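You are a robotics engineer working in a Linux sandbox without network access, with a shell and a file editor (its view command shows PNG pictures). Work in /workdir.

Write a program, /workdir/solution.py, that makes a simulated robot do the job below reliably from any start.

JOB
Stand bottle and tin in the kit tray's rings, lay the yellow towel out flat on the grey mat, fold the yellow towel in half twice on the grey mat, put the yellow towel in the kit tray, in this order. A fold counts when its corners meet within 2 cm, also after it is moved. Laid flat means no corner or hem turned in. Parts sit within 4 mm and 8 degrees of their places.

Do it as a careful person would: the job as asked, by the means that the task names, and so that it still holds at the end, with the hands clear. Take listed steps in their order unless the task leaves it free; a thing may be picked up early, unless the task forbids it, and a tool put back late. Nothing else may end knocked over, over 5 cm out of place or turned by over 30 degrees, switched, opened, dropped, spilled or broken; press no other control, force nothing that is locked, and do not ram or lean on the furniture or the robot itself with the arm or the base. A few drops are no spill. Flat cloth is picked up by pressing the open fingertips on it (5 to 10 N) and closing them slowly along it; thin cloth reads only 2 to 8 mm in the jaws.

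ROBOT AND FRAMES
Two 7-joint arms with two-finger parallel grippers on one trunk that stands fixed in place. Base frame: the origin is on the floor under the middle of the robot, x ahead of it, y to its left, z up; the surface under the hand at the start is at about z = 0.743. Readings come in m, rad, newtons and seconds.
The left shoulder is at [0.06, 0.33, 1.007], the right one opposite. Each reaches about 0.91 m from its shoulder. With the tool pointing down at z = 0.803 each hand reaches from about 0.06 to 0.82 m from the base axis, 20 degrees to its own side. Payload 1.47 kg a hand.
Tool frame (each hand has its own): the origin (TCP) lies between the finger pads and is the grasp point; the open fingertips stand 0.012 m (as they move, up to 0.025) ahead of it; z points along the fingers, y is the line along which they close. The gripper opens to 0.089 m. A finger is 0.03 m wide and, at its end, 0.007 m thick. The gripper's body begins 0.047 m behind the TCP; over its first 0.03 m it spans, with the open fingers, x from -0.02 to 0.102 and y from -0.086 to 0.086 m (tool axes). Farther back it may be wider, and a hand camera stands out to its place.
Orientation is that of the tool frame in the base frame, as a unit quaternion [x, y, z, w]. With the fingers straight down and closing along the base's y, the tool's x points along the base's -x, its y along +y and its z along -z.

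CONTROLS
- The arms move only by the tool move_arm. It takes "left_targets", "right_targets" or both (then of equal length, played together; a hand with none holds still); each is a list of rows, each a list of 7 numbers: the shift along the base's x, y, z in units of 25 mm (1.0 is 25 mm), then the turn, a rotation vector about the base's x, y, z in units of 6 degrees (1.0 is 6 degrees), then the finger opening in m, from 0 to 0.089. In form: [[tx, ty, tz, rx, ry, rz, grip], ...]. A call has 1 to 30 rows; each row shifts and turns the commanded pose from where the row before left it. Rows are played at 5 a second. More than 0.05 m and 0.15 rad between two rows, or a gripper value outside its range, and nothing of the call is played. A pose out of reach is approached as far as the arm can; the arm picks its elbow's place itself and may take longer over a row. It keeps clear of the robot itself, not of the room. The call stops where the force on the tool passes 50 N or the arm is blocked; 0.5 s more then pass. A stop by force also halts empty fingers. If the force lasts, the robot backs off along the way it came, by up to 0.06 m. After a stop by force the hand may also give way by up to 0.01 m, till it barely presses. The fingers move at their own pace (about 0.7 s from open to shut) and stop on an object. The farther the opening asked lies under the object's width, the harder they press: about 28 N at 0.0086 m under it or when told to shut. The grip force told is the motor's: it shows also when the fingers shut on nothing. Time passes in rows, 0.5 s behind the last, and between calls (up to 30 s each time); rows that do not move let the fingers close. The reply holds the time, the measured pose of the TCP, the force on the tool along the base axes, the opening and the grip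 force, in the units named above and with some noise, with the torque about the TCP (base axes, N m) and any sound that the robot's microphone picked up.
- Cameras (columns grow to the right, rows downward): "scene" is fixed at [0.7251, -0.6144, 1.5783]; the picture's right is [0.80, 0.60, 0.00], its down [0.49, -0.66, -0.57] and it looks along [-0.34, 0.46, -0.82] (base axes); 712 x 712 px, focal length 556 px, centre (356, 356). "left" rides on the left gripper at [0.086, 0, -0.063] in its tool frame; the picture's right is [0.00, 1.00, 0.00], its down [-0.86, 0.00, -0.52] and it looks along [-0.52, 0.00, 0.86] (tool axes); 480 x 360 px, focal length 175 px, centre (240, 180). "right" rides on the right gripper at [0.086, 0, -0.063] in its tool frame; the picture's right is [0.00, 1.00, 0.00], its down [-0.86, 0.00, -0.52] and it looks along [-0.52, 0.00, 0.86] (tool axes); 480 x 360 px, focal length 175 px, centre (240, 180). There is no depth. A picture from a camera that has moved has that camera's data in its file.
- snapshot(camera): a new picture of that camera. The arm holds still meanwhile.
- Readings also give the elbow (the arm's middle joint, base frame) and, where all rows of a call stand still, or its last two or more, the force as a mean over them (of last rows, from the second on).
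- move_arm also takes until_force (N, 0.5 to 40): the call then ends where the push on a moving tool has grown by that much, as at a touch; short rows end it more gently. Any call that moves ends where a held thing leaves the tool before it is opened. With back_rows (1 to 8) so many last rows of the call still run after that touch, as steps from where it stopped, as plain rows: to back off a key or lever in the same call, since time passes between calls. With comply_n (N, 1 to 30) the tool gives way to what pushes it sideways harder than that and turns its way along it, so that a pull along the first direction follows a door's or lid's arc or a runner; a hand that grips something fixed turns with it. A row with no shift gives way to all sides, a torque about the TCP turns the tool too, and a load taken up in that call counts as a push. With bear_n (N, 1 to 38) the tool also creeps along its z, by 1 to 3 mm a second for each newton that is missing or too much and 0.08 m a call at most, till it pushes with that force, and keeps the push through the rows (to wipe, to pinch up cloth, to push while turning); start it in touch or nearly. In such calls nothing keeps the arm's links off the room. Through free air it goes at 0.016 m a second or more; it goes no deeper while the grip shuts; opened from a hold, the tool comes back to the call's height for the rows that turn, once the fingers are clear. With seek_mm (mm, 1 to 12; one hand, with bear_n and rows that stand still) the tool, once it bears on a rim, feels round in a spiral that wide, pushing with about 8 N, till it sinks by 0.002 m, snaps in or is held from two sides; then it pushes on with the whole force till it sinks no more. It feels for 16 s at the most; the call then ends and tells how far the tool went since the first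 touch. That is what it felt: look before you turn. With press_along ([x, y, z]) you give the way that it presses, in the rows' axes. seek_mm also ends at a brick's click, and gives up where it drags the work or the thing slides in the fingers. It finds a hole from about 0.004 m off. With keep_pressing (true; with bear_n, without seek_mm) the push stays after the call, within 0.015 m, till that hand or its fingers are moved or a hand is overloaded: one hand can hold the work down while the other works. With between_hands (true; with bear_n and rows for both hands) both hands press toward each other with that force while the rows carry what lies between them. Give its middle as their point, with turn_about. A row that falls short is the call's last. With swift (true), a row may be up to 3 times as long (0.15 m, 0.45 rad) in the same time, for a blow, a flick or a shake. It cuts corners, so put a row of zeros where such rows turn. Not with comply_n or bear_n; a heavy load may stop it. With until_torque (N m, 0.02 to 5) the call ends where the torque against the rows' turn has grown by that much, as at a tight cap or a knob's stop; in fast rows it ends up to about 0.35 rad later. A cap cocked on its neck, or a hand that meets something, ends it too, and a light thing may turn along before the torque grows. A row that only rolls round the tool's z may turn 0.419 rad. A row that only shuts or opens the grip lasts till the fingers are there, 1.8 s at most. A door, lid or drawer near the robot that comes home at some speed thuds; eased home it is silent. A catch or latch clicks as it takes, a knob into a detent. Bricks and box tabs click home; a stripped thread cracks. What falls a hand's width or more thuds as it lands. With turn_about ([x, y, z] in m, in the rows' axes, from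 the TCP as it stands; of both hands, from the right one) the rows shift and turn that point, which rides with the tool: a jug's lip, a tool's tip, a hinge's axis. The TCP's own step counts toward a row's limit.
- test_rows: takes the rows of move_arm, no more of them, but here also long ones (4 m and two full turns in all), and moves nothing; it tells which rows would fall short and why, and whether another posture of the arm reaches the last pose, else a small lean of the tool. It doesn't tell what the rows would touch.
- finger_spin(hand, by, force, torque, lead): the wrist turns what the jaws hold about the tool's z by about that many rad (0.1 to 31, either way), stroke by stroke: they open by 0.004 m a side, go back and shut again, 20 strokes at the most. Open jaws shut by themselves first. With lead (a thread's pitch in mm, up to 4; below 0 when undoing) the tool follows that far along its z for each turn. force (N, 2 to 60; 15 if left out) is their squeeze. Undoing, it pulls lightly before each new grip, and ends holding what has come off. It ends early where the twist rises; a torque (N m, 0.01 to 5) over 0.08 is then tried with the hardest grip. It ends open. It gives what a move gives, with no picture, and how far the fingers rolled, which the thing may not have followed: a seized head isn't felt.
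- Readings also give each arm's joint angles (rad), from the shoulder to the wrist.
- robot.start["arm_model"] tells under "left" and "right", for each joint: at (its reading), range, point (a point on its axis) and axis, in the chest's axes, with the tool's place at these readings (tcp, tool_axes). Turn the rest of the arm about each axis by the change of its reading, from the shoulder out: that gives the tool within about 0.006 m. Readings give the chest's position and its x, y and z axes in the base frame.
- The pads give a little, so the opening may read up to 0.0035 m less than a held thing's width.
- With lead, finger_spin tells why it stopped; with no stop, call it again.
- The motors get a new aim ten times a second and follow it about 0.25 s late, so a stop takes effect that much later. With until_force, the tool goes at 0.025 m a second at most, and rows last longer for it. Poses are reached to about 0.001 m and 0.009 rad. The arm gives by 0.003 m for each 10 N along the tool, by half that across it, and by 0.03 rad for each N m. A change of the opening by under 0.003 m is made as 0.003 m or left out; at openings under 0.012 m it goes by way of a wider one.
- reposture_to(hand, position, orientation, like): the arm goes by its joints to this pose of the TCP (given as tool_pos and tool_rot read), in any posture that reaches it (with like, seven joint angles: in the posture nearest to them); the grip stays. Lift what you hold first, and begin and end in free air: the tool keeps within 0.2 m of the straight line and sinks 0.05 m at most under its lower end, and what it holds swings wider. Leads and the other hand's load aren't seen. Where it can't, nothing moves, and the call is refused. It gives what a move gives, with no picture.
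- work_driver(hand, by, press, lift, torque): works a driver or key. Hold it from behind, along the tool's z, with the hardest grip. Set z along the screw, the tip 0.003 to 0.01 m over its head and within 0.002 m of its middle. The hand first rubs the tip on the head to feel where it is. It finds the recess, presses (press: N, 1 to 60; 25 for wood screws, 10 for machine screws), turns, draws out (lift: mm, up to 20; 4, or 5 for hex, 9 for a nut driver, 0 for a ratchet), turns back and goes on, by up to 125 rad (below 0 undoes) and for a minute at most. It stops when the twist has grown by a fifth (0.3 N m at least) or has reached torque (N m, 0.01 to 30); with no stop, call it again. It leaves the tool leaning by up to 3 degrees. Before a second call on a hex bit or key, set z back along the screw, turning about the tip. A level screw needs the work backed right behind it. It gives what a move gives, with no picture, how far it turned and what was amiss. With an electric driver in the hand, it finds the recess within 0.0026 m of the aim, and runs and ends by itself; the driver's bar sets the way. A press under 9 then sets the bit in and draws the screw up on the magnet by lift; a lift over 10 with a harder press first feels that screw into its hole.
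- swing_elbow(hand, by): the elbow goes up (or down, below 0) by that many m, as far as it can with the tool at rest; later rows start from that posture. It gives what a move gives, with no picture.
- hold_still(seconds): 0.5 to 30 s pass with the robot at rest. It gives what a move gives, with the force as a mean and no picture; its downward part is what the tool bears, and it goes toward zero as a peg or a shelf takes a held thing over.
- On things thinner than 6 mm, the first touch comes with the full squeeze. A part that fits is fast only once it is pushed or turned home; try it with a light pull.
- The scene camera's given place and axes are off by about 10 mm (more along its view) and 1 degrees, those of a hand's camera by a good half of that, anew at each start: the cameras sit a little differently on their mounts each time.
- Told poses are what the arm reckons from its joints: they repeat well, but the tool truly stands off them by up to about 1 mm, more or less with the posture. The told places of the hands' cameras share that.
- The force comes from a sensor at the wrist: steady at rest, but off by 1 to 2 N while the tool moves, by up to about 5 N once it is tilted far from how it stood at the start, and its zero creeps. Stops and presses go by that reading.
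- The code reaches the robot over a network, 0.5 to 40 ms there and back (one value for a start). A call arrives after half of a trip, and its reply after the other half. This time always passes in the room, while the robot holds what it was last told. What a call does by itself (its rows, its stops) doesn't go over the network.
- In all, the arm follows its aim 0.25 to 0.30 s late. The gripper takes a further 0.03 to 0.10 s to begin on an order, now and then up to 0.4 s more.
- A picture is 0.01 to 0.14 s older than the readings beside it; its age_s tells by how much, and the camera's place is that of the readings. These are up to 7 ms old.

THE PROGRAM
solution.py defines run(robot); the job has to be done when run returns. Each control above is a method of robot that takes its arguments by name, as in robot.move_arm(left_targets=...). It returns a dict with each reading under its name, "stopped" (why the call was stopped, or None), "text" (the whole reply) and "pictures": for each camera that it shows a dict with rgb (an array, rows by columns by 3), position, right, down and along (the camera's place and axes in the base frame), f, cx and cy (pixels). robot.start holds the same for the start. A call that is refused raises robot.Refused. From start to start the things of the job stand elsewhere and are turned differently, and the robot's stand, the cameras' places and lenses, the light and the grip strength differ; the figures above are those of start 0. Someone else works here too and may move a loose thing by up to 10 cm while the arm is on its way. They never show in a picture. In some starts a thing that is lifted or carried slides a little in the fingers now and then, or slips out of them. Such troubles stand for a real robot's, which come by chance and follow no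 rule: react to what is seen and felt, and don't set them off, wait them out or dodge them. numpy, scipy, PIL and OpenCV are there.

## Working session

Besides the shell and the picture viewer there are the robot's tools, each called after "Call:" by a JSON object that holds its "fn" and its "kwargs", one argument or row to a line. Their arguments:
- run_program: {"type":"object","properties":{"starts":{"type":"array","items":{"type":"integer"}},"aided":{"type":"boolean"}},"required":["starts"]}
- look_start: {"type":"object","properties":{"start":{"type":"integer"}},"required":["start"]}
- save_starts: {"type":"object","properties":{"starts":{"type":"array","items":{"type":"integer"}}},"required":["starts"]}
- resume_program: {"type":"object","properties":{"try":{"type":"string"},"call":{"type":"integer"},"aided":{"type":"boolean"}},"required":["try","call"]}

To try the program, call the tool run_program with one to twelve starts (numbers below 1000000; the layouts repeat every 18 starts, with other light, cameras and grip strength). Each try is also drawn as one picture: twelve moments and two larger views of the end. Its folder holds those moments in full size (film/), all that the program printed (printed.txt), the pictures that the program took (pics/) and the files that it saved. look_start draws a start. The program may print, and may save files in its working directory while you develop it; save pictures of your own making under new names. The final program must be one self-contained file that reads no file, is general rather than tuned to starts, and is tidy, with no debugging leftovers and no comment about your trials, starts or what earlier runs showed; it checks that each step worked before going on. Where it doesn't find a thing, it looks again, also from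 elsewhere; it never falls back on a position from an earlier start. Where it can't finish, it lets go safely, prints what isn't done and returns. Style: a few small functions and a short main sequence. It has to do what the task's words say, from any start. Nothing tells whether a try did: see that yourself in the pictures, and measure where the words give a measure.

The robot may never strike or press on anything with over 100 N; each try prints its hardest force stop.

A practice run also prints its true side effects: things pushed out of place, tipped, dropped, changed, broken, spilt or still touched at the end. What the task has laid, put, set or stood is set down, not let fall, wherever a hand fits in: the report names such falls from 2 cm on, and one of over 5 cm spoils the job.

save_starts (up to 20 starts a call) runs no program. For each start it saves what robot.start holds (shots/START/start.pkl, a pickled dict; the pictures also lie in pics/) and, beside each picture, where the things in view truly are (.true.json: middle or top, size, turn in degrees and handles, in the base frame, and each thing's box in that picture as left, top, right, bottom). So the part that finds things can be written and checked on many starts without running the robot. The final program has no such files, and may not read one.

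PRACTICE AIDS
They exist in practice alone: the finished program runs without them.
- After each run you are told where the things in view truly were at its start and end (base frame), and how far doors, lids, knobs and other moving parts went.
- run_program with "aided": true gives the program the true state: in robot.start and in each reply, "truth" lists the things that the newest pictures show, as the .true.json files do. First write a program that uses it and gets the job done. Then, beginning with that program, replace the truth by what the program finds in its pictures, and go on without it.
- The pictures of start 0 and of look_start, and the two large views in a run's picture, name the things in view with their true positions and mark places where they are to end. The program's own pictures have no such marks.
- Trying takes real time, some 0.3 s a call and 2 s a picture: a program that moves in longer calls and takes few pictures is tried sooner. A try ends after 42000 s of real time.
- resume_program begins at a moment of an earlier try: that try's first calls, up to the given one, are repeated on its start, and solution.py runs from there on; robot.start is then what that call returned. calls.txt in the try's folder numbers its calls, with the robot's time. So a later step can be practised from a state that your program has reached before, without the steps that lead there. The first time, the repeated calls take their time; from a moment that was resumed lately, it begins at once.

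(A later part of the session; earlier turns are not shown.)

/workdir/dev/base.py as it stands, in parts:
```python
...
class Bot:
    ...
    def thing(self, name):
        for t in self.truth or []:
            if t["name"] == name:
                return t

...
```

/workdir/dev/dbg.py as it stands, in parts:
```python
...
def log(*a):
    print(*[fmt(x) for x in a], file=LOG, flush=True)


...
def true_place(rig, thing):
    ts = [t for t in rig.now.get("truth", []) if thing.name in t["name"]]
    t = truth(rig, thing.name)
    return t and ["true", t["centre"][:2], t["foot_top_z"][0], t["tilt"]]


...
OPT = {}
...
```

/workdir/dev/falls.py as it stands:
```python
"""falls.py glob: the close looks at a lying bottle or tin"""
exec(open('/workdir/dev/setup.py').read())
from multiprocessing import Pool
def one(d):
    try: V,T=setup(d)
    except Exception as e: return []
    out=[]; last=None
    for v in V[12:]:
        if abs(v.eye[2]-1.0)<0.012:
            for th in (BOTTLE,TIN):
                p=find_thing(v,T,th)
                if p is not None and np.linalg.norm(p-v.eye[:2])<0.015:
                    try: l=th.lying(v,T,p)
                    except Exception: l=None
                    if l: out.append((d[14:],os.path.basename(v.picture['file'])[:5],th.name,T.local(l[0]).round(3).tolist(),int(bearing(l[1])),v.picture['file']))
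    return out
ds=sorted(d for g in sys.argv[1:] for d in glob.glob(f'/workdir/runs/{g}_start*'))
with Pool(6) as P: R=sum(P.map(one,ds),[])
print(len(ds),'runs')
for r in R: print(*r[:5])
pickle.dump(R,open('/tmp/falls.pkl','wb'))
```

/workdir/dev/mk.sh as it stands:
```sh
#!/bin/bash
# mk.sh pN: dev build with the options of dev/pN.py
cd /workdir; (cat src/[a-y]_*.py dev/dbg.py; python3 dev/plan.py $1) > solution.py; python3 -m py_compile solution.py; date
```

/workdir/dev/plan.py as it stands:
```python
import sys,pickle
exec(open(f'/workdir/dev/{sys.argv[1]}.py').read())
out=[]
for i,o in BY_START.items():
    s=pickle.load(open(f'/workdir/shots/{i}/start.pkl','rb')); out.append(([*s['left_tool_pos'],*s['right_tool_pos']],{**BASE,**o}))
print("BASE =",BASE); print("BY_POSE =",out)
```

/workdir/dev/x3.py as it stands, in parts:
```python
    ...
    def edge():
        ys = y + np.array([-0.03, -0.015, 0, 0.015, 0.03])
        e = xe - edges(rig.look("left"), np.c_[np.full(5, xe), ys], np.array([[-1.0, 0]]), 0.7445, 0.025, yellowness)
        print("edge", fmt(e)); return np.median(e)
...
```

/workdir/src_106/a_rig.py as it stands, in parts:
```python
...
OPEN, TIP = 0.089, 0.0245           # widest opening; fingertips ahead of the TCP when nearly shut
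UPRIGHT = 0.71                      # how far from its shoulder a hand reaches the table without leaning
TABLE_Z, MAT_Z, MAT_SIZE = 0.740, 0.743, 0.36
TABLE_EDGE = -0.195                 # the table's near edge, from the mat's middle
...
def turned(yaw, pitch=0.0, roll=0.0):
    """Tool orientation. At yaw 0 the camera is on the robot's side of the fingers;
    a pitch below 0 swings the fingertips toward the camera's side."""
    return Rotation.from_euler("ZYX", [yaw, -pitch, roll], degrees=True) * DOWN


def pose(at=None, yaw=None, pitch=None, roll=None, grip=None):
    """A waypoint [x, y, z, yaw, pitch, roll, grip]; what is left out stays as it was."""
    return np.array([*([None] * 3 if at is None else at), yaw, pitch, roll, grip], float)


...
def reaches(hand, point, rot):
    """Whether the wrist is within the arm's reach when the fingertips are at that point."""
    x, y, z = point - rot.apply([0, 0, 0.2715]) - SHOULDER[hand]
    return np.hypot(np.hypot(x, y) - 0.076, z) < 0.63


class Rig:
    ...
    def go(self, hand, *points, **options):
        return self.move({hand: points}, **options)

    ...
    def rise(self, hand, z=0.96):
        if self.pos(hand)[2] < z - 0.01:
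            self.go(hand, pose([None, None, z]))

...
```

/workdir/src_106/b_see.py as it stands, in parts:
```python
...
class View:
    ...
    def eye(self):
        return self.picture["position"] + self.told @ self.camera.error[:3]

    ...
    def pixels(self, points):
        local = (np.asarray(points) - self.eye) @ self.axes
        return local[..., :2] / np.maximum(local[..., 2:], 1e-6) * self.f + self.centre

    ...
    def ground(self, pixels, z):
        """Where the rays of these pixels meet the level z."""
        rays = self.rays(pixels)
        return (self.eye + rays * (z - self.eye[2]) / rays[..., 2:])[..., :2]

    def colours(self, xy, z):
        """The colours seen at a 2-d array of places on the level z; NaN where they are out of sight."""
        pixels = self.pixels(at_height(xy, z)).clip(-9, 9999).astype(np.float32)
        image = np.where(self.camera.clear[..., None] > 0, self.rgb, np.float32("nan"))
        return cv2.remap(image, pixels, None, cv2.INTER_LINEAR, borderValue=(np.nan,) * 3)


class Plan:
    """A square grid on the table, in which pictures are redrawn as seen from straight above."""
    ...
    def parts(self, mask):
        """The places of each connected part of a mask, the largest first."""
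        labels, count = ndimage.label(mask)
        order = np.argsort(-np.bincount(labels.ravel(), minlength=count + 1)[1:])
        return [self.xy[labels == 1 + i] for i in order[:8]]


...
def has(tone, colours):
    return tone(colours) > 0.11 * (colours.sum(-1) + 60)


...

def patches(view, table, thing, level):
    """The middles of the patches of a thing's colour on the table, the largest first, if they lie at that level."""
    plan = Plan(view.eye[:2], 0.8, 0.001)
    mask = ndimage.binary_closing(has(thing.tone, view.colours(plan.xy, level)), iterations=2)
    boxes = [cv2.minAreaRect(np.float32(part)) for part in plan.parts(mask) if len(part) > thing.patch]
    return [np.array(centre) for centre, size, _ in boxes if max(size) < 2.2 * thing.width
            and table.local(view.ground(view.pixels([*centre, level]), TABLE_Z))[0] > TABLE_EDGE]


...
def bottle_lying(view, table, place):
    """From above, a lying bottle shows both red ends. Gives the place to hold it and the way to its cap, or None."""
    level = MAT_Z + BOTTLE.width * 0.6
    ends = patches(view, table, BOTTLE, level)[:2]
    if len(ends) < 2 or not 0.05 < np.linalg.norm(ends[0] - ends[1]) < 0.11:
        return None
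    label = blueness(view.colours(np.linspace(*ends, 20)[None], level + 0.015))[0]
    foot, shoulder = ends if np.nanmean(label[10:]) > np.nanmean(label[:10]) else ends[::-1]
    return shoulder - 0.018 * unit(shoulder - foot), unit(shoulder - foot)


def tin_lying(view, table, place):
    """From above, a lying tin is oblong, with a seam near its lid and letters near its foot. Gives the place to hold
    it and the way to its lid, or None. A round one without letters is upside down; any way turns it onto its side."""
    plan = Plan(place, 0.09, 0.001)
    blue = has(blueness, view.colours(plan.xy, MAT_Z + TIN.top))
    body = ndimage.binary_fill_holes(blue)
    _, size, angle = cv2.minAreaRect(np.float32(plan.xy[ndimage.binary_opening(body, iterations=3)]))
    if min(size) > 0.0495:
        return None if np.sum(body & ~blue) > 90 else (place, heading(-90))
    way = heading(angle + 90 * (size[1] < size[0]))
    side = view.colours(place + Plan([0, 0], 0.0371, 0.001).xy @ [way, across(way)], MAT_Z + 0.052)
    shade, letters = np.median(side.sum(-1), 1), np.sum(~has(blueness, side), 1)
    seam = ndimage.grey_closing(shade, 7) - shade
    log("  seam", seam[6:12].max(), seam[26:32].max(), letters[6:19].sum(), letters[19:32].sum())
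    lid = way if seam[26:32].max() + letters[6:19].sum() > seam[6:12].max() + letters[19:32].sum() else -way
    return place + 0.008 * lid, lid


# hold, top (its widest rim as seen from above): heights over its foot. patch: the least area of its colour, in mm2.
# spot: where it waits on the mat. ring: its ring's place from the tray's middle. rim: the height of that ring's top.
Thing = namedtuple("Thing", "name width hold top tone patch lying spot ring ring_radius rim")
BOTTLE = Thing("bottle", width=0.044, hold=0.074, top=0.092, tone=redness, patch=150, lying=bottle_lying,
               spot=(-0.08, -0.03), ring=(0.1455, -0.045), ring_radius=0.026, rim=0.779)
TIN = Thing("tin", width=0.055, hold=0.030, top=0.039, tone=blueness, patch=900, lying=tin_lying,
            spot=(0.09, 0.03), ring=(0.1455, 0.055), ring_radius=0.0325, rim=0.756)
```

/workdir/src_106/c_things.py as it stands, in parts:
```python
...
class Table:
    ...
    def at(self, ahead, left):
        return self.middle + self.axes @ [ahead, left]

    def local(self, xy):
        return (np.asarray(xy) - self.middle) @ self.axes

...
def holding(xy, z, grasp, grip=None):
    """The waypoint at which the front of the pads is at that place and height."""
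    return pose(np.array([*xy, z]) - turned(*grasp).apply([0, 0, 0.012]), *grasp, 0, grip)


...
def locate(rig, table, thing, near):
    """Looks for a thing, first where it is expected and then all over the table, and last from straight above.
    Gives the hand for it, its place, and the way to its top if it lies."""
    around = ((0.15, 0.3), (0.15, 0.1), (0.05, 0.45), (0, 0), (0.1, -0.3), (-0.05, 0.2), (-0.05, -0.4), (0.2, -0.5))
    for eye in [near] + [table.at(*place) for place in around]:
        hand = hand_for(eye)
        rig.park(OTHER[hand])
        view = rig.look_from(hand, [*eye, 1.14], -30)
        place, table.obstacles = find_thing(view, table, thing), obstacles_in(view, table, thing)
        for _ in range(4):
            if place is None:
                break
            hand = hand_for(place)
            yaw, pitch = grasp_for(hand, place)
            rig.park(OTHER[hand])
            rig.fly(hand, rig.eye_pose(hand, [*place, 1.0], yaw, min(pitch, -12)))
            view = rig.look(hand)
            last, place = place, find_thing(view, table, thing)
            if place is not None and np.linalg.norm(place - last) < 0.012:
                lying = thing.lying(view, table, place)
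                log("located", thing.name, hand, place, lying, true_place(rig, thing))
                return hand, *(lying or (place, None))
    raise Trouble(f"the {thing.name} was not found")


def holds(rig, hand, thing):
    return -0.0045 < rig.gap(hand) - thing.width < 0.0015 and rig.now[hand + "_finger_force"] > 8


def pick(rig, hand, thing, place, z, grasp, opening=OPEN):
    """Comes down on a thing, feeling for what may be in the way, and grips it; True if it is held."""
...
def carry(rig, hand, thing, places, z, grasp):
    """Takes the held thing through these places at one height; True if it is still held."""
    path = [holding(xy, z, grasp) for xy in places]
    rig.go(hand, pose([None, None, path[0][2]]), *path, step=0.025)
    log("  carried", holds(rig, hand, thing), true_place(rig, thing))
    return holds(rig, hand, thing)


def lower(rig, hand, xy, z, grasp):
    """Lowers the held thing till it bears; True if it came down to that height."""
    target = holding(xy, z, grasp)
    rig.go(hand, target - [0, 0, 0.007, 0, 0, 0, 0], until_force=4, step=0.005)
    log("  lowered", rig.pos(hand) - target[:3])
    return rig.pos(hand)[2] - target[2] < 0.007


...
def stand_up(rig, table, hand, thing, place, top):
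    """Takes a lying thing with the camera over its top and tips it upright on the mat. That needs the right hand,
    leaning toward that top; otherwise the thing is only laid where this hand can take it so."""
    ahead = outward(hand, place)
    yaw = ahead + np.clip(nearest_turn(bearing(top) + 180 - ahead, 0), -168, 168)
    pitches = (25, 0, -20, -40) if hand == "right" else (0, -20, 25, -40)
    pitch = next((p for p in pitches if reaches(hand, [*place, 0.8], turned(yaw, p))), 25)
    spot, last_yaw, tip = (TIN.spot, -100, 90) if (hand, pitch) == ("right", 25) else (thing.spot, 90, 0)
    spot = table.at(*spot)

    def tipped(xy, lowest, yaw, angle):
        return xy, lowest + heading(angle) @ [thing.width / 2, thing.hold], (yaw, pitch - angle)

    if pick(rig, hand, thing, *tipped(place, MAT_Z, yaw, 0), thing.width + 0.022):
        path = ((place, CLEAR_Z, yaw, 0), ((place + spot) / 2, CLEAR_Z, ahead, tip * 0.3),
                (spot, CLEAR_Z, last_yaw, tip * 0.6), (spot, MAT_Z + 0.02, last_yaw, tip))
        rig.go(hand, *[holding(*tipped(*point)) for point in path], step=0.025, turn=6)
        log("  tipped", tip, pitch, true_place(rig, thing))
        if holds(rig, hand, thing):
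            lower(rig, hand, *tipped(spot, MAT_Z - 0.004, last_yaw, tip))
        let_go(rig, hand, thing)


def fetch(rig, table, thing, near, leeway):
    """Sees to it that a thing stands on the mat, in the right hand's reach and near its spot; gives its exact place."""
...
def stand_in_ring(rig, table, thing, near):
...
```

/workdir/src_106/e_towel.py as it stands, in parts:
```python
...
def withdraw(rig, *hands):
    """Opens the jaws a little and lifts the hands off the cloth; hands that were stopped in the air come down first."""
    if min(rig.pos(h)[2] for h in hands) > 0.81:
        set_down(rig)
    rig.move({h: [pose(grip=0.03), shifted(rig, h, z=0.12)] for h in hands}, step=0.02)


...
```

```bash
cd /workdir; python3 - <<'E'
p='/workdir/src/b_see.py'; s=open(p).read()
a=s[s.index('def patches('):s.index('    if len(ends) < 2')]
b='''def patches(view, thing, level):
    """The middles of the patches of a thing's colour, the largest first, if they lie at that level."""
    plan = Plan(view.eye[:2], 0.8, 0.001)
    mask = ndimage.binary_closing(has(thing.tone, view.colours(plan.xy, level)), iterations=2)
    boxes = [cv2.minAreaRect(np.float32(part)) for part in plan.parts(mask) if len(part) > thing.patch]
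    return [np.array(centre) for centre, size, _ in boxes if max(size) < 2.2 * thing.width]


def find_thing(view, table, thing):
    """Where on the table a thing is, or None; exact if it stands straight under the camera."""
    level = MAT_Z + thing.top
    return next((xy for xy in patches(view, thing, level)
                 if table.local(view.ground(view.pixels([*xy, level]), TABLE_Z))[0] > TABLE_EDGE), None)


def bottle_lying(view, place):
    """From above, a lying bottle shows both red ends, one of which may jut over the table's edge.
    Gives the place to hold it and the way to its cap, or None."""
    level = MAT_Z + BOTTLE.width * 0.6
    ends = [xy for xy in patches(view, BOTTLE, level) if np.linalg.norm(xy - place) < 0.12][:2]
'''
s=s.replace(a,b).replace("def tin_lying(view, table, place):","def tin_lying(view, place):")
s=s.replace('''# spot: where it waits on the mat. ring: its ring's place from the tray's middle. rim: the height of that ring's top.
Thing = namedtuple("Thing", "name width hold top tone patch lying spot ring ring_radius rim")''','''# spot: where it waits on the mat. ring: its ring's place from the tray's middle. rim: the height of that ring's top.
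# step: how far it is carried in a row. The hand stops late after a slip, and at speed would topple the tall bottle.
Thing = namedtuple("Thing", "name width hold top tone patch lying spot ring ring_radius rim step")''')
s=s.replace("ring_radius=0.026, rim=0.779)","ring_radius=0.026, rim=0.779, step=0.01)").replace("ring_radius=0.0325, rim=0.756)","ring_radius=0.0325, rim=0.756, step=0.025)")
open(p,'w').write(s)
p='/workdir/src/c_things.py'; s=open(p).read()
s=s.replace("thing.lying(view, table, place)","thing.lying(view, place)")
a="*path, step=0.025)\n"; assert s.count(a)==1
s=s.replace(a,"*path, step=thing.step)\n")
a='''    pitches = (25, 0, -20, -40) if hand == "right" else (0, -20, 25, -40)
    pitch = next((p for p in pitches if reaches(hand, [*place, 0.8], turned(yaw, p))), 25)
'''
b='''
    def fits(pitch):
        rot = turned(yaw, pitch)
        return reaches(hand, [*place, 0.8], rot) and place[0] - rot.apply([0, 0, WRIST])[0] > 0.19

    pitch = next(filter(fits, (25, 0, -20, -40) if hand == "right" else (0, -20, 25, -40)), 25)
'''
assert a in s; s=s.replace(a,b)
s=s.replace('''    leaning toward that top; otherwise the thing is only laid where this hand can take it so."""''','''    leaning toward that top. Where the wrist would be out of reach or close to the trunk, the thing is only laid
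    where this hand can take it so."""''')
open(p,'w').write(s)
p='/workdir/src/a_rig.py'; s=open(p).read()
s=s.replace("rot.apply([0, 0, 0.2715])","rot.apply([0, 0, WRIST])")
s=s.replace("UPRIGHT = 0.71 ","WRIST = 0.2715                      # from the fingertips to the wrist\nUPRIGHT = 0.71 ")
open(p,'w').write(s)
E
sed -i 's/th.lying(v,T,p)/th.lying(v,p)/' dev/falls.py; diff -r src src_106 | grep -c '^[<>]'; timeout 500 python3 dev/falls.py 106 101 | sort | uniq -f2 | head -20; sed -n '/^def stand_up/,/^def fetch/p' src/c_things.py
```

```text
47
101_start96 150_r bottle [-0.077, -0.122] -89
106_start143 166_r bottle [-0.076, -0.122] -88
106_start144 081_r bottle [-0.176, -0.029] -179
106_start144 228_r bottle [-0.175, -0.029] -179
106_start144 261_r bottle [-0.176, -0.029] -179
106_start144 277_r bottle [-0.175, -0.03] -179
106_start144 293_r bottle [-0.176, -0.029] -179
106_start144 309_r bottle [-0.175, -0.029] 180
106_start144 325_r bottle [-0.175, -0.029] 179
106_start144 341_r bottle [-0.175, -0.03] -179
106_start144 357_r bottle [-0.176, -0.029] -179
106_start146 067_l bottle [0.07, 0.145] -133
106_start146 089_r bottle [-0.08, -0.03] -90
24 runs
def stand_up(rig, table, hand, thing, place, top):
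    """Takes a lying thing with the camera over its top and tips it upright on the mat. That needs the right hand,
    leaning toward that top. Where the wrist would be out of reach or close to the trunk, the thing is only laid
    where this hand can take it so."""
    ahead = outward(hand, place)
    yaw = ahead + np.clip(nearest_turn(bearing(top) + 180 - ahead, 0), -168, 168)

    def fits(pitch):
        rot = turned(yaw, pitch)
        return reaches(hand, [*place, 0.8], rot) and place[0] - rot.apply([0, 0, WRIST])[0] > 0.19

    pitch = next(filter(fits, (25, 0, -20, -40) if hand == "right" else (0, -20, 25, -40)), 25)
    spot, last_yaw, tip = (TIN.spot, -100, 90) if (hand, pitch) == ("right", 25) else (thing.spot, 90, 0)
    spot = table.at(*spot)

    def tipped(xy, lowest, yaw, angle):
        return xy, lowest + heading(angle) @ [thing.width / 2, thing.hold], (yaw, pitch - angle)

    if pick(rig, hand, thing, *tipped(place, MAT_Z, yaw, 0), thing.width + 0.022):
        path = ((place, CLEAR_Z, yaw, 0), ((place + spot) / 2, CLEAR_Z, ahead, tip * 0.3),
                (spot, CLEAR_Z, last_yaw, tip * 0.6), (spot, MAT_Z + 0.02, last_yaw, tip))
        rig.go(hand, *[holding(*tipped(*point)) for point in path], step=0.025, turn=6)
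        log("  tipped", tip, pitch, true_place(rig, thing))
        if holds(rig, hand, thing):
            lower(rig, hand, *tipped(spot, MAT_Z - 0.004, last_yaw, tip))
        let_go(rig, hand, thing)


def fetch(rig, table, thing, near, leeway):
```

```bash
cd /workdir; cat >> dev/dbg.py <<'E'


_prepare = dev_prepare


def dev_prepare(rig, table):
    _prepare(rig, table)
    if OPT.get("lay2"):
        spot, yaw = OPT["lay2"]
        stock = np.array([0.68, 0.22])
        waiting = fetch(rig, table, BOTTLE, stock, 0)
        stand_in_ring(rig, table, TIN, stock)
        place = fetch(rig, table, BOTTLE, waiting, 0)
        for _ in range(3):
            if pick(rig, "right", BOTTLE, place, MAT_Z + BOTTLE.hold, (-180, 0)):
                g = (yaw, -50)
                rig.go("right", holding(place, 0.865, (-180, 0)), holding(table.at(*spot), 0.865, (yaw, 0)), holding(table.at(*spot), 0.85, g))
                if holds(rig, "right", BOTTLE): lower(rig, "right", table.at(*spot), MAT_Z + 0.02, g)
                rig.go("right", pose(grip=OPEN), pose(), pose(), pose()); rig.rise("right")
                log("LAID", rig.now["time_s"], true_place(rig, BOTTLE))
                break
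        globals()["stand_in_rings"] = lambda r, t: stand_in_ring(r, t, BOTTLE, t.at(*spot))
E
cat > dev/p7.py <<'E'
BASE=dict(limit=420, things_only=1)
BY_START={i: dict(lay2=c) for i, c in enumerate([((-.047,-.30),-90), ((-.02,-.39),-90), ((.03,-.32),-70), ((-.06,-.20),-90), ((-.15,-.03),-180), ((-.13,.05),-90),
   ((-.03,-.30),-180), ((-.02,-.33),-270), ((-.12,-.31),-90), ((0,-.23),-135), ((-.10,.13),-135), ((.03,-.36),-40)])}
E
dev/mk.sh p7
```

```text
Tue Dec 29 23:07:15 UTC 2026
```

Call:
{"fn": "run_program", "kwargs": {
  "starts": [0,1,2,3,4,5,6,7,8,9,10,11],
  "aided": true
}}

```text
start 0: the program ran to its end; ended at 363 s after 293 calls; force stops 0; side effects: none; picture: runs/107_start0/film.png
truly, at the start (base frame, m): polish bottle middle [0.681, 0.111, 0.801], turned -45.0 degrees; wax tin middle [0.585, 0.234, 0.76], turned -76.0 degrees; yellow towel middle [0.304, 0.205, 0.758], its own corners [[0.215, 0.309, 0.759], [0.288, 0.253, 0.741], [0.276, 0.049, 0.744], [0.428, 0.167, 0.741]], 32% lying open; grey mat top [0.395, -0.095, 0.743], turned -90.0 degrees; kit tray top [0.348, -0.413, 0.744], turned -90.0 degrees; kit tray middle [0.381, -0.413, 0.757], turned -90.0 degrees
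truly, at the end (base frame, m): polish bottle middle [0.492, -0.449, 0.805], turned 135.0 degrees; wax tin middle [0.488, -0.348, 0.764], turned -77.0 degrees; yellow towel middle [0.304, 0.205, 0.758], its own corners [[0.215, 0.309, 0.759], [0.288, 0.253, 0.741], [0.276, 0.049, 0.744], [0.428, 0.167, 0.741]], 32% lying open; grey mat top [0.395, -0.095, 0.743], turned -90.0 degrees; kit tray top [0.345, -0.407, 0.744], turned -89.0 degrees; kit tray middle [0.378, -0.407, 0.757], turned -89.0 degrees

start 1: the program ran to its end; ended at 426 s after 327 calls; force stops 0; side effects: none; picture: runs/107_start1/film.png
truly, at the start (base frame, m): polish bottle middle [0.513, 0.303, 0.801], turned 85.0 degrees; wax tin middle [0.767, 0.144, 0.76], turned -64.0 degrees; yellow towel middle [0.395, 0.305, 0.756], its own corners [[0.327, 0.399, 0.751], [0.398, 0.33, 0.741], [0.296, 0.213, 0.741], [0.468, 0.221, 0.741]], 26% lying open; grey mat top [0.445, -0.045, 0.743], turned -90.0 degrees; kit tray top [0.398, -0.363, 0.744], turned -90.0 degrees; kit tray middle [0.43, -0.363, 0.757], turned -90.0 degrees
truly, at the end (base frame, m): polish bottle middle [0.399, -0.069, 0.765], turned 91.0 degrees; wax tin middle [0.56, -0.437, 0.764], turned -62.0 degrees; yellow towel middle [0.395, 0.305, 0.756], its own corners [[0.327, 0.399, 0.751], [0.398, 0.33, 0.741], [0.296, 0.213, 0.741], [0.468, 0.221, 0.741]], 26% lying open; grey mat top [0.445, -0.045, 0.743], turned -90.0 degrees; kit tray top [0.438, -0.533, 0.744], turned -73.0 degrees; kit tray middle [0.469, -0.524, 0.757], turned -73.0 degrees
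Stopped, as the watchdog ended it: bottle and tin are not both in their rings; the towel is not spread, folded and packed

start 2: the program ran to its end; ended at 362 s after 314 calls; force stops 0; side effects: none; picture: runs/107_start2/film.png
truly, at the start (base frame, m): polish bottle middle [0.691, 0.237, 0.801], turned 76.0 degrees; wax tin middle [0.814, 0.286, 0.76], turned 43.0 degrees; yellow towel middle [0.453, 0.32, 0.755], its own corners [[0.361, 0.393, 0.741], [0.436, 0.34, 0.741], [0.409, 0.173, 0.764], [0.578, 0.328, 0.745]], 35% lying open; grey mat top [0.545, 0.005, 0.743], turned -90.0 degrees; kit tray top [0.498, -0.313, 0.744], turned -90.0 degrees; kit tray middle [0.531, -0.313, 0.757], turned -90.0 degrees
truly, at the end (base frame, m): polish bottle middle [0.645, -0.356, 0.805], turned 79.0 degrees; wax tin middle [0.643, -0.256, 0.764], turned 56.0 degrees; yellow towel middle [0.453, 0.32, 0.755], its own corners [[0.361, 0.393, 0.741], [0.436, 0.34, 0.741], [0.409, 0.173, 0.764], [0.578, 0.328, 0.745]], 35% lying open; grey mat top [0.545, 0.005, 0.743], turned -90.0 degrees; kit tray top [0.499, -0.313, 0.744], turned -90.0 degrees; kit tray middle [0.531, -0.313, 0.757], turned -90.0 degrees

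start 3: the program ran to its end; ended at 425 s after 332 calls; force stops 0; side effects: none; picture: runs/107_start3/film.png
truly, at the start (base frame, m): polish bottle middle [0.846, -0.016, 0.801], turned 137.0 degrees; wax tin middle [0.715, 0.279, 0.76], turned -62.0 degrees; yellow towel middle [0.551, 0.187, 0.758], its own corners [[0.512, 0.303, 0.741], [0.544, 0.19, 0.741], [0.454, 0.096, 0.741], [0.655, 0.164, 0.741]], 31% lying open; grey mat top [0.595, -0.145, 0.743], turned -90.0 degrees; kit tray top [0.548, -0.463, 0.744], turned -90.0 degrees; kit tray middle [0.581, -0.463, 0.757], turned -90.0 degrees
truly, at the end (base frame, m): polish bottle middle [0.514, -0.175, 0.804], turned -21.0 degrees; wax tin middle [0.693, -0.405, 0.764], turned -56.0 degrees; yellow towel middle [0.551, 0.187, 0.758], its own corners [[0.512, 0.303, 0.741], [0.544, 0.19, 0.741], [0.454, 0.096, 0.741], [0.655, 0.164, 0.741]], 31% lying open; grey mat top [0.595, -0.145, 0.743], turned -90.0 degrees; kit tray top [0.548, -0.462, 0.744], turned -90.0 degrees; kit tray middle [0.581, -0.462, 0.757], turned -90.0 degrees
Stopped, as the watchdog ended it: bottle and tin are not both in their rings; the towel is not spread, folded and packed

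start 4: the program ran to its end; ended at 423 s after 335 calls; force stops 0; side effects: none; picture: runs/107_start4/film.png
truly, at the start (base frame, m): polish bottle middle [0.745, 0.206, 0.801], turned 35.0 degrees; wax tin middle [0.652, 0.274, 0.76], turned -24.0 degrees; yellow towel middle [0.459, 0.233, 0.76], its own corners [[0.39, 0.331, 0.745], [0.451, 0.253, 0.741], [0.365, 0.117, 0.745], [0.566, 0.243, 0.741]], 32% lying open; grey mat top [0.545, -0.045, 0.743], turned -90.0 degrees; kit tray top [0.498, -0.363, 0.744], turned -90.0 degrees; kit tray middle [0.53, -0.363, 0.757], turned -90.0 degrees
truly, at the end (base frame, m): polish bottle middle [0.645, -0.407, 0.805], turned -64.0 degrees; wax tin middle [0.644, -0.306, 0.764], turned -27.0 degrees; yellow towel middle [0.459, 0.233, 0.76], its own corners [[0.39, 0.331, 0.745], [0.451, 0.253, 0.741], [0.365, 0.117, 0.745], [0.566, 0.243, 0.741]], 32% lying open; grey mat top [0.545, -0.045, 0.743], turned -90.0 degrees; kit tray top [0.498, -0.363, 0.744], turned -90.0 degrees; kit tray middle [0.531, -0.363, 0.757], turned -90.0 degrees
Stopped, as the watchdog ended it: bottle and tin are not both in their rings; the towel is not spread, folded and packed

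start 5: the program ran to its end; ended at 314 s after 268 calls; force stops 0; side effects: none; picture: runs/107_start5/film.png
truly, at the start (base frame, m): polish bottle middle [0.609, 0.13, 0.801], turned -66.0 degrees; wax tin middle [0.717, 0.163, 0.76], turned -120.0 degrees; yellow towel middle [0.346, 0.161, 0.757], its own corners [[0.287, 0.253, 0.748], [0.345, 0.186, 0.741], [0.261, 0.137, 0.741], [0.45, 0.163, 0.742]], 26% lying open; grey mat top [0.395, -0.095, 0.743], turned -90.0 degrees; kit tray top [0.348, -0.413, 0.744], turned -90.0 degrees; kit tray middle [0.381, -0.413, 0.757], turned -90.0 degrees
truly, at the end (base frame, m): polish bottle middle [0.494, -0.458, 0.805], turned -53.0 degrees; wax tin middle [0.493, -0.359, 0.764], turned -123.0 degrees; yellow towel middle [0.346, 0.161, 0.757], its own corners [[0.287, 0.253, 0.748], [0.345, 0.186, 0.741], [0.261, 0.137, 0.741], [0.45, 0.163, 0.742]], 26% lying open; grey mat top [0.395, -0.095, 0.743], turned -90.0 degrees; kit tray top [0.348, -0.413, 0.744], turned -90.0 degrees; kit tray middle [0.38, -0.413, 0.757], turned -90.0 degrees

start 6: the program ran to its end; ended at 425 s after 293 calls; force stops 0; side effects: none; picture: runs/107_start6/film.png
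truly, at the start (base frame, m): polish bottle middle [0.773, 0.082, 0.801], turned -170.0 degrees; wax tin middle [0.69, 0.185, 0.76], turned 98.0 degrees; yellow towel middle [0.523, 0.149, 0.757], its own corners [[0.465, 0.263, 0.752], [0.515, 0.179, 0.741], [0.451, 0.023, 0.778], [0.638, 0.136, 0.741]], 32% lying open; grey mat top [0.595, -0.145, 0.743], turned -90.0 degrees; kit tray top [0.548, -0.463, 0.744], turned -90.0 degrees; kit tray middle [0.581, -0.463, 0.757], turned -90.0 degrees
truly, at the end (base frame, m): polish bottle middle [0.66, -0.106, 0.771], turned 166.0 degrees; wax tin middle [0.635, -0.208, 0.767], turned -16.0 degrees; yellow towel middle [0.664, 0.11, 0.751], its own corners [[0.647, 0.237, 0.741], [0.543, 0.174, 0.751], [0.611, 0.031, 0.745], [0.796, 0.053, 0.741]], 40% lying open; grey mat top [0.595, -0.145, 0.743], turned -90.0 degrees; kit tray top [0.609, -0.054, 0.749], turned 169.0 degrees
Stopped, as the watchdog ended it: bottle and tin are not both in their rings; the towel is not spread, folded and packed

start 7: the program ran to its end; ended at 431 s after 330 calls; force stops 0; side effects: none; picture: runs/107_start7/film.png
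truly, at the start (base frame, m): polish bottle middle [0.748, 0.154, 0.801], turned 49.0 degrees; wax tin middle [0.687, 0.246, 0.76], turned 42.0 degrees; yellow towel middle [0.399, 0.289, 0.759], its own corners [[0.367, 0.412, 0.746], [0.408, 0.316, 0.741], [0.297, 0.175, 0.746], [0.462, 0.195, 0.741]], 28% lying open; grey mat top [0.495, 0.005, 0.743], turned -90.0 degrees; kit tray top [0.448, -0.313, 0.744], turned -90.0 degrees; kit tray middle [0.481, -0.313, 0.757], turned -90.0 degrees
truly, at the end (base frame, m): polish bottle middle [0.587, -0.358, 0.805], turned 147.0 degrees; wax tin middle [0.59, -0.261, 0.764], turned 35.0 degrees; yellow towel middle [0.399, 0.289, 0.759], its own corners [[0.367, 0.412, 0.746], [0.408, 0.316, 0.741], [0.297, 0.175, 0.746], [0.462, 0.195, 0.741]], 28% lying open; grey mat top [0.495, 0.005, 0.743], turned -90.0 degrees; kit tray top [0.444, -0.313, 0.744], turned -91.0 degrees; kit tray middle [0.477, -0.314, 0.757], turned -91.0 degrees
Stopped, as the watchdog ended it: bottle and tin are not both in their rings; the towel is not spread, folded and packed

start 8: the program ran to its end; ended at 395 s after 304 calls; force stops 0; side effects: none; picture: runs/107_start8/film.png
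truly, at the start (base frame, m): polish bottle middle [0.78, 0.053, 0.801], turned -105.0 degrees; wax tin middle [0.73, 0.181, 0.76], turned 85.0 degrees; yellow towel middle [0.362, 0.205, 0.757], its own corners [[0.356, 0.321, 0.744], [0.374, 0.238, 0.741], [0.232, 0.171, 0.74], [0.422, 0.088, 0.746]], 30% lying open; grey mat top [0.445, -0.045, 0.743], turned -90.0 degrees; kit tray top [0.398, -0.363, 0.744], turned -90.0 degrees; kit tray middle [0.431, -0.363, 0.757], turned -90.0 degrees
truly, at the end (base frame, m): polish bottle middle [0.323, -0.371, 0.766], turned -3.0 degrees; wax tin middle [0.544, -0.309, 0.764], turned 84.0 degrees; yellow towel middle [0.362, 0.205, 0.757], its own corners [[0.356, 0.321, 0.744], [0.374, 0.238, 0.741], [0.232, 0.171, 0.74], [0.422, 0.088, 0.746]], 30% lying open; grey mat top [0.445, -0.045, 0.743], turned -90.0 degrees; kit tray top [0.398, -0.363, 0.744], turned -90.0 degrees; kit tray middle [0.431, -0.363, 0.757], turned -90.0 degrees
Stopped, as the bottle could not be brought to the mat: bottle and tin are not both in their rings; the towel is not spread, folded and packed

start 9: the program ran to its end; ended at 429 s after 326 calls; force stops 0; side effects: none; picture: runs/107_start9/film.png
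truly, at the start (base frame, m): polish bottle middle [0.6, 0.387, 0.801], turned -93.0 degrees; wax tin middle [0.655, 0.302, 0.76], turned -116.0 degrees; yellow towel middle [0.461, 0.377, 0.756], its own corners [[0.405, 0.49, 0.752], [0.448, 0.404, 0.741], [0.35, 0.267, 0.741], [0.557, 0.339, 0.742]], 34% lying open; grey mat top [0.495, 0.055, 0.743], turned -90.0 degrees; kit tray top [0.448, -0.263, 0.744], turned -90.0 degrees; kit tray middle [0.481, -0.263, 0.757], turned -90.0 degrees
truly, at the end (base frame, m): polish bottle middle [0.417, 0.025, 0.804], turned -149.0 degrees; wax tin middle [0.58, 0.041, 0.763], turned -106.0 degrees; yellow towel middle [0.461, 0.377, 0.756], its own corners [[0.405, 0.49, 0.752], [0.448, 0.404, 0.741], [0.35, 0.267, 0.741], [0.557, 0.339, 0.742]], 34% lying open; grey mat top [0.495, 0.055, 0.743], turned -90.0 degrees; kit tray top [0.448, -0.263, 0.744], turned -90.0 degrees; kit tray middle [0.481, -0.263, 0.757], turned -90.0 degrees
Stopped, as the watchdog ended it: bottle and tin are not both in their rings; the towel is not spread, folded and packed

start 10: the program ran to its end; ended at 397 s after 306 calls; force stops 0; side effects: none; picture: runs/107_start10/film.png
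truly, at the start (base frame, m): polish bottle middle [0.806, 0.182, 0.801], turned 40.0 degrees; wax tin middle [0.611, 0.387, 0.76], turned -168.0 degrees; yellow towel middle [0.473, 0.28, 0.757], its own corners [[0.391, 0.378, 0.746], [0.456, 0.329, 0.744], [0.424, 0.145, 0.777], [0.585, 0.224, 0.741]], 32% lying open; grey mat top [0.545, -0.045, 0.743], turned -90.0 degrees; kit tray top [0.498, -0.363, 0.744], turned -90.0 degrees; kit tray middle [0.531, -0.363, 0.757], turned -90.0 degrees
truly, at the end (base frame, m): polish bottle middle [0.642, -0.404, 0.805], turned -173.0 degrees; wax tin middle [0.642, -0.305, 0.764], turned -168.0 degrees; yellow towel middle [0.473, 0.28, 0.757], its own corners [[0.391, 0.378, 0.746], [0.456, 0.329, 0.744], [0.424, 0.145, 0.777], [0.585, 0.224, 0.741]], 32% lying open; grey mat top [0.545, -0.045, 0.743], turned -90.0 degrees; kit tray top [0.496, -0.361, 0.744], turned -89.0 degrees; kit tray middle [0.529, -0.361, 0.757], turned -89.0 degrees

start 11: the program ran to its end; ended at 408 s after 310 calls; force stops 0; side effects: none; picture: runs/107_start11/film.png
truly, at the start (base frame, m): polish bottle middle [0.707, 0.098, 0.801], turned -65.0 degrees; wax tin middle [0.605, 0.293, 0.76], turned 21.0 degrees; yellow towel middle [0.345, 0.244, 0.758], its own corners [[0.263, 0.33, 0.745], [0.341, 0.281, 0.741], [0.25, 0.152, 0.761], [0.445, 0.175, 0.743]], 29% lying open; grey mat top [0.445, -0.045, 0.743], turned -90.0 degrees; kit tray top [0.398, -0.363, 0.744], turned -90.0 degrees; kit tray middle [0.43, -0.363, 0.757], turned -90.0 degrees
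truly, at the end (base frame, m): polish bottle middle [0.478, -0.423, 0.777], turned 42.0 degrees; wax tin middle [0.546, -0.306, 0.764], turned 34.0 degrees; yellow towel middle [0.345, 0.244, 0.758], its own corners [[0.263, 0.33, 0.745], [0.341, 0.281, 0.741], [0.25, 0.152, 0.761], [0.445, 0.175, 0.743]], 29% lying open; grey mat top [0.445, -0.045, 0.743], turned -90.0 degrees; kit tray top [0.401, -0.363, 0.744], turned -89.0 degrees; kit tray middle [0.434, -0.363, 0.757], turned -89.0 degrees
Stopped, as the bottle could not be brought to the mat: bottle and tin are not both in their rings; the towel is not spread, folded and packed
```

```bash
cd /workdir; for s in 1 6 8 11; do echo "=== $s"; sed -n '/^LAID/,$p' runs/107_start$s/log.txt | grep -v "^ring\|seam" | sed -E 's/; the commanded.*//; s/stopped in //; s/located //' | cut -c1-170 | head -32; done
```

```text
=== 1
LAID 201.4 [true [.425 -.436] .739 72]
bottle right [.4251 -.4579] [[.4238 -.4409] [-.0077 -1.]] [true [.425 -.436] .739 72]
  gripped .0416 [true [.424 -.432] .739 75]
   !! stop 245.1 row 6 (right hand): the held thing left the tool
  tipped 90 25 [true [.493 -.13] .742 90]
bottle right [.5159 -.0796] [[.4871 -.143] [-.4082 -.9129]] [true [.493 -.13] .742 90]
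  gripped .0428 [true [.493 -.13] .741 90]
  tipped 90 25 [true [.535 -.016] .76 1]
  lowered [.0005 .0005 .0062]
bottle right [.5347 -.0162] None [true [.535 -.016] .743 0]
  gripped .0428 [true [.535 -.016] .743 0]
  carried True [true [.365 -.074] .79 1]
  lowered [.0005 .0004 -.0001]
bottle right [.3645 -.0743] None [true [.364 -.074] .743 0]
tray [.3985 -.3625 .] [[.398 -.363 .744] -90.0]
tin right [.5424 -.3087] None [true [.543 -.308] .744 0]
  gripped .054 [true [.543 -.308] .744 0]
  carried True [true [.535 -.014] .79 0]
  lowered [.0001 .0004 -.001]
tin right [.5353 -.0147] None [true [.536 -.014] .743 0]
  gripped .054 [true [.536 -.015] .743 0]
  carried True [true [.476 -.308] .789 0]
  slid 0 6655
  carried True [true [.545 -.309] .789 0]
  lowered [.0001 .0001 .0006]
tin right [.543 -.309] None [true [.544 -.308] .744 0]
tray [.3988 -.3629 .] [[.398 -.363 .744] -90.0]
tray [.3976 -.3625 .] [[.398 -.363 .744] -90.0]
bottle right [.3642 -.0747] None [true [.364 -.074] .743 0]
  gripped .0428 [true [.365 -.075] .743 1]
  carried True [true [.462 -.404] .769 33]
  slid 4556 3983
=== 6
LAID 262.0 [true [.553 -.384] .735 90]
bottle right [.5272 -.38] [[.5427 -.3806] [-.9991 .043]] [true [.553 -.384] .735 90]
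  gripped .0454 [true [.55 -.383] .736 90]
  tipped 90 25 [true [.682 -.118] .781 68]
  lowered [.001 -.0015 .0194]
bottle right [.6835 -.0838] [[.6793 -.0994] [.1768 .9842]] [true [.677 -.113] .738 90]
bottle right [.684 -.0835] [[.6795 -.0998] [.1709 .9853]] [true [.678 -.113] .738 90]
bottle right [.6839 -.0839] [[.6799 -.1] [.1748 .9846]] [true [.678 -.113] .738 90]
  gripped .0454 [true [.68 -.114] .74 90]
  tipped 0 0 [true [.517 -.16] .757 90]
bottle right [.5169 -.1865] [[.5159 -.1685] [. -1.]] [true [.517 -.16] .743 90]
  gripped .0448 [true [.515 -.16] .743 90]
  tipped 90 25 [true [.683 -.12] .786 62]
  lowered [.0017 .0003 .021]
TROUBLE the watchdog ended it
=== 8
LAID 175.4 [true [.323 -.371] .74 90]
bottle right [.3206 -.3995] [[.3217 -.3831] [-.0472 -.9989]] [true [.323 -.371] .74 90]
bottle right [.3197 -.402] [[.3218 -.383] [-.037 -.9993]] [true [.323 -.371] .74 90]
bottle right [.3193 -.4013] [[.3219 -.3823] [-.0383 -.9993]] [true [.323 -.371] .74 90]
bottle right [.3193 -.4024] [[.3223 -.3825] [-.0412 -.9991]] [true [.323 -.371] .74 90]
bottle right [.32 -.4015] [[.3219 -.3825] [-.043 -.9991]] [true [.323 -.371] .74 90]
bottle right [.3194 -.4018] [[.3218 -.3825] [-.0468 -.9989]] [true [.323 -.371] .74 90]
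bottle right [.3193 -.4016] [[.322 -.3826] [-.0414 -.9991]] [true [.323 -.371] .74 90]
bottle right [.3194 -.4018] [[.3221 -.3824] [-.0412 -.9991]] [true [.323 -.371] .74 90]
bottle right [.32 -.4017] [[.3222 -.3822] [-.0385 -.9993]] [true [.323 -.371] .74 90]
bottle right [.3197 -.4019] [[.3219 -.3823] [-.0428 -.9991]] [true [.323 -.371] .74 90]
bottle right [.3198 -.4021] [[.3219 -.3825] [-.0394 -.9992]] [true [.323 -.371] .74 90]
bottle right [.3196 -.402] [[.3219 -.3825] [-.0464 -.9989]] [true [.323 -.371] .74 90]
TROUBLE the bottle could not be brought to the mat
=== 11
LAID 201.5 [true [.474 -.424] .735 79]
bottle right [.4915 -.4451] [[.4798 -.4301] [.5532 -.833]] [true [.474 -.424] .735 79]
bottle right [.4915 -.4455] [[.4807 -.4294] [.5617 -.8274]] [true [.475 -.424] .735 79]
bottle right [.4929 -.4453] [[.4818 -.4295] [.5609 -.8279]] [true [.476 -.424] .735 79]
bottle right [.4933 -.445] [[.4821 -.4291] [.5616 -.8274]] [true [.476 -.424] .735 79]
bottle right [.4931 -.4453] [[.4821 -.4293] [.5667 -.824]] [true [.476 -.424] .735 79]
bottle right [.4933 -.4452] [[.482 -.4292] [.5642 -.8256]] [true [.476 -.424] .735 79]
bottle right [.4942 -.4446] [[.4829 -.4287] [.5692 -.8222]] [true [.477 -.424] .735 79]
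bottle right [.4953 -.4444] [[.4841 -.4286] [.5739 -.8189]] [true [.478 -.423] .735 79]
bottle right [.4953 -.4442] [[.4839 -.4285] [.5734 -.8193]] [true [.478 -.423] .735 79]
bottle right [.4953 -.4446] [[.4838 -.4288] [.5681 -.823]] [true [.478 -.423] .735 79]
bottle right [.4959 -.4441] [[.4843 -.4281] [.5758 -.8176]] [true [.478 -.423] .735 79]
bottle right [.4961 -.4447] [[.4845 -.4288] [.5753 -.8179]] [true [.478 -.423] .735 79]
TROUBLE the bottle could not be brought to the mat
```

```bash
cd /workdir; for s in 0 2 3 4 5 7 9 10; do echo "=== $s $(grep -c 'carried True' runs/107_start$s/log.txt) $(grep -c 'carried False' runs/107_start$s/log.txt)"; grep -h "^LAID\|tipped\|carried False\|slid [0-9]\{3\}\|stop" runs/107_start$s/log.txt | sed -E 's/; the commanded.*//; s/stopped in //; s/located //' | cut -c1-130 | paste -sd'|' | cut -c1-900; done
```

```text
=== 0 10 0
   !! stop 164.9 row 8 (right hand): the held thing left the tool|LAID 167.8 [true [.334 -.257] .734 77]|  tipped 90 25 [true [.484 -.078] .765 13]
=== 2 9 2
   !! stop 152.1 row 11 (right hand): the held thing left the tool|  carried False [true [.605 -.115] .743 0]|   !! stop 200.2 row 4 (right hand): the held thing left the tool|LAID 203.2 [true [.467 -.02] .743 0]|   !! stop 312.1 row 6 (right hand): the held thing left the tool|  carried False [true [.465 -.018] .743 0]|   !! stop 349.0 row 2 (right hand): it sank and bears again, or is held from two sides
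=== 3 8 2
   !! stop 72.3 row 11 (left hand): the held thing left the tool|  carried False [true [.554 -.178] .738 28]|  tipped 90 25 [true [.687 -.108] .763 4]|   !! stop 190.3 row 9 (right hand): the held thing left the tool|  carried False [true [.667 -.223] .743 0]|LAID 252.2 [true [.531 -.335] .738 60]|  tipped 90 25 [true [.683 -.128] .758 16]
=== 4 10 1
   !! stop 139.7 row 10 (right hand): the held thing left the tool|  carried False [true [.614 -.112] .743 0]|LAID 200.7 [true [.378 -.075] .734 90]|   !! stop 239.2 row 30 (right hand): the held thing left the tool|  tipped 90 25 [true [.573 -.017] .734 90]|   !! stop 258.8 row 11 (right hand): the held thing left the tool|  tipped 0 0 [true [.513 -.045] .734 90]|  tipped 90 25 [true [.636 -.014] .764 0]
=== 5 9 0
   !! stop 165.4 row 6 (right hand): the held thing left the tool|LAID 168.3 [true [.311 -.12] .743 0]|   !! stop 301.8 row 2 (right hand): it sank and bears again, or is held from two sides
=== 7 10 2
   !! stop 67.2 row 20 (left hand): the held thing left the tool|  carried False [true [.633 .084] .734 90]|  tipped 90 25 [true [.586 .035] .764 0]|   !! stop 216.4 row 6 (right hand): the held thing left the tool|LAID 219.5 [true [.416 -.133] .735 90]|  tipped 90 25 [true [.586 .037] .762 1]|   !! stop 278.2 row 12 (right hand): the held thing left the tool|  carried False [true [.558 .028] .743 1]
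=== 9 6 1
LAID 191.9 [true [.482 -.187] .73 116]|  tipped 90 25 [true [.583 .069] .753 26]|   !! stop 250.4 row 5 (left hand): the held thing left the tool|  tipped 0 0 [true [.6 .127] .735 90]|  tipped 0 0 [true [.417 .032] .734 74]|  tipped 90 25 [true [.586 .086] .765 1]|   !! stop 401.3 row 6 (right hand): the held thing left the tool|  carried False [true [.58 .041] .743 0]
=== 10 10 0
LAID 188.0 [true [.468 .043] .738 90]|  tipped 90 25 [true [.636 -.014] .765 0]
```

```bash
cd /workdir; sed -n '/slid 4556/,$p' runs/107_start1/log.txt | sed -E 's/; the commanded.*//; s/stopped in //; s/located //' | cut -c1-170 | head -24; echo; echo gaps; cat runs/{094,099,105,107}_*/log.txt | grep "gripped" | awk '{print $2}' | sort | uniq -c | tr '\n' ' '; echo; echo slid; cat runs/{094,099,105,107}_*/log.txt | grep -B2 "slid [0-9]\{3,\}" | grep "carried\|slid" | paste - - | cut -c1-100; echo rows; for f in runs/{094,099,105,107}_*/log.txt; do awk '/^located/{t=$2} /^@ seen/{exit} /left the tool/{printf "%s:%s%s ", substr(t,1,1), $7, $8}' $f; done; echo; cat runs/{094,099,105,107}_*/log.txt | grep "carried True" | awk '{print $(NF-1), $NF}' | tr -d ']' | awk '$2>3{printf "%s/%s ",$1,$2}'; ls runs/107_start1/pics/*right.png | tail -22 | xargs -n1 basename | tr '\n' ' '
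```

```text
  slid 4556 3983
  carried True [true [.352 -.073] .766 30]
  lowered [-.0002 .0001 .0224]
TROUBLE the watchdog ended it

gaps
      2 .0415       6 .0416       5 .0417       2 .0419      19 .042       5 .0421       9 .0422      13 .0423      21 .0424      16 .0425       4 .0427      38 .0428       8 .0429       1 .0432       1 .0448       2 .0454       4 .0535       6 .0536       1 .0537       1 .0539      17 .054      11 .0541       5 .0542       4 .0543       9 .0544      18 .0545       9 .0547      17 .0548      16 .0549       2 .055 
slid
  carried True [true [.577 -.409] .786 0]	  slid 355 3738
  carried True [true [.577 -.408] .784 0]	  slid 722 3699
  carried True [true [.578 -.408] .786 0]	  slid 189 3702
  carried True [true [.462 -.404] .769 33]	  slid 4556 3983
rows
b:16(left t:13(right b:10(left b:4(right t:10(left b:8(right t:14(left t:9(right b:6(right t:15(left t:11(right b:4(right b:6(right b:11(left t:9(right t:10(right b:30(right b:11(right b:6(right b:18(left b:20(left b:6(right b:12(right b:5(left t:6(right 
.742/14 .769/33 .766/30 201_right.png 215_right.png 218_right.png 233_right.png 236_right.png 250_right.png 253_right.png 257_right.png 271_right.png 275_right.png 289_right.png 292_right.png 299_right.png 302_right.png 310_right.png 313_right.png 317_right.png 321_right.png 325_right.png 328_right.png 335_right.png 339_right.png 
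```

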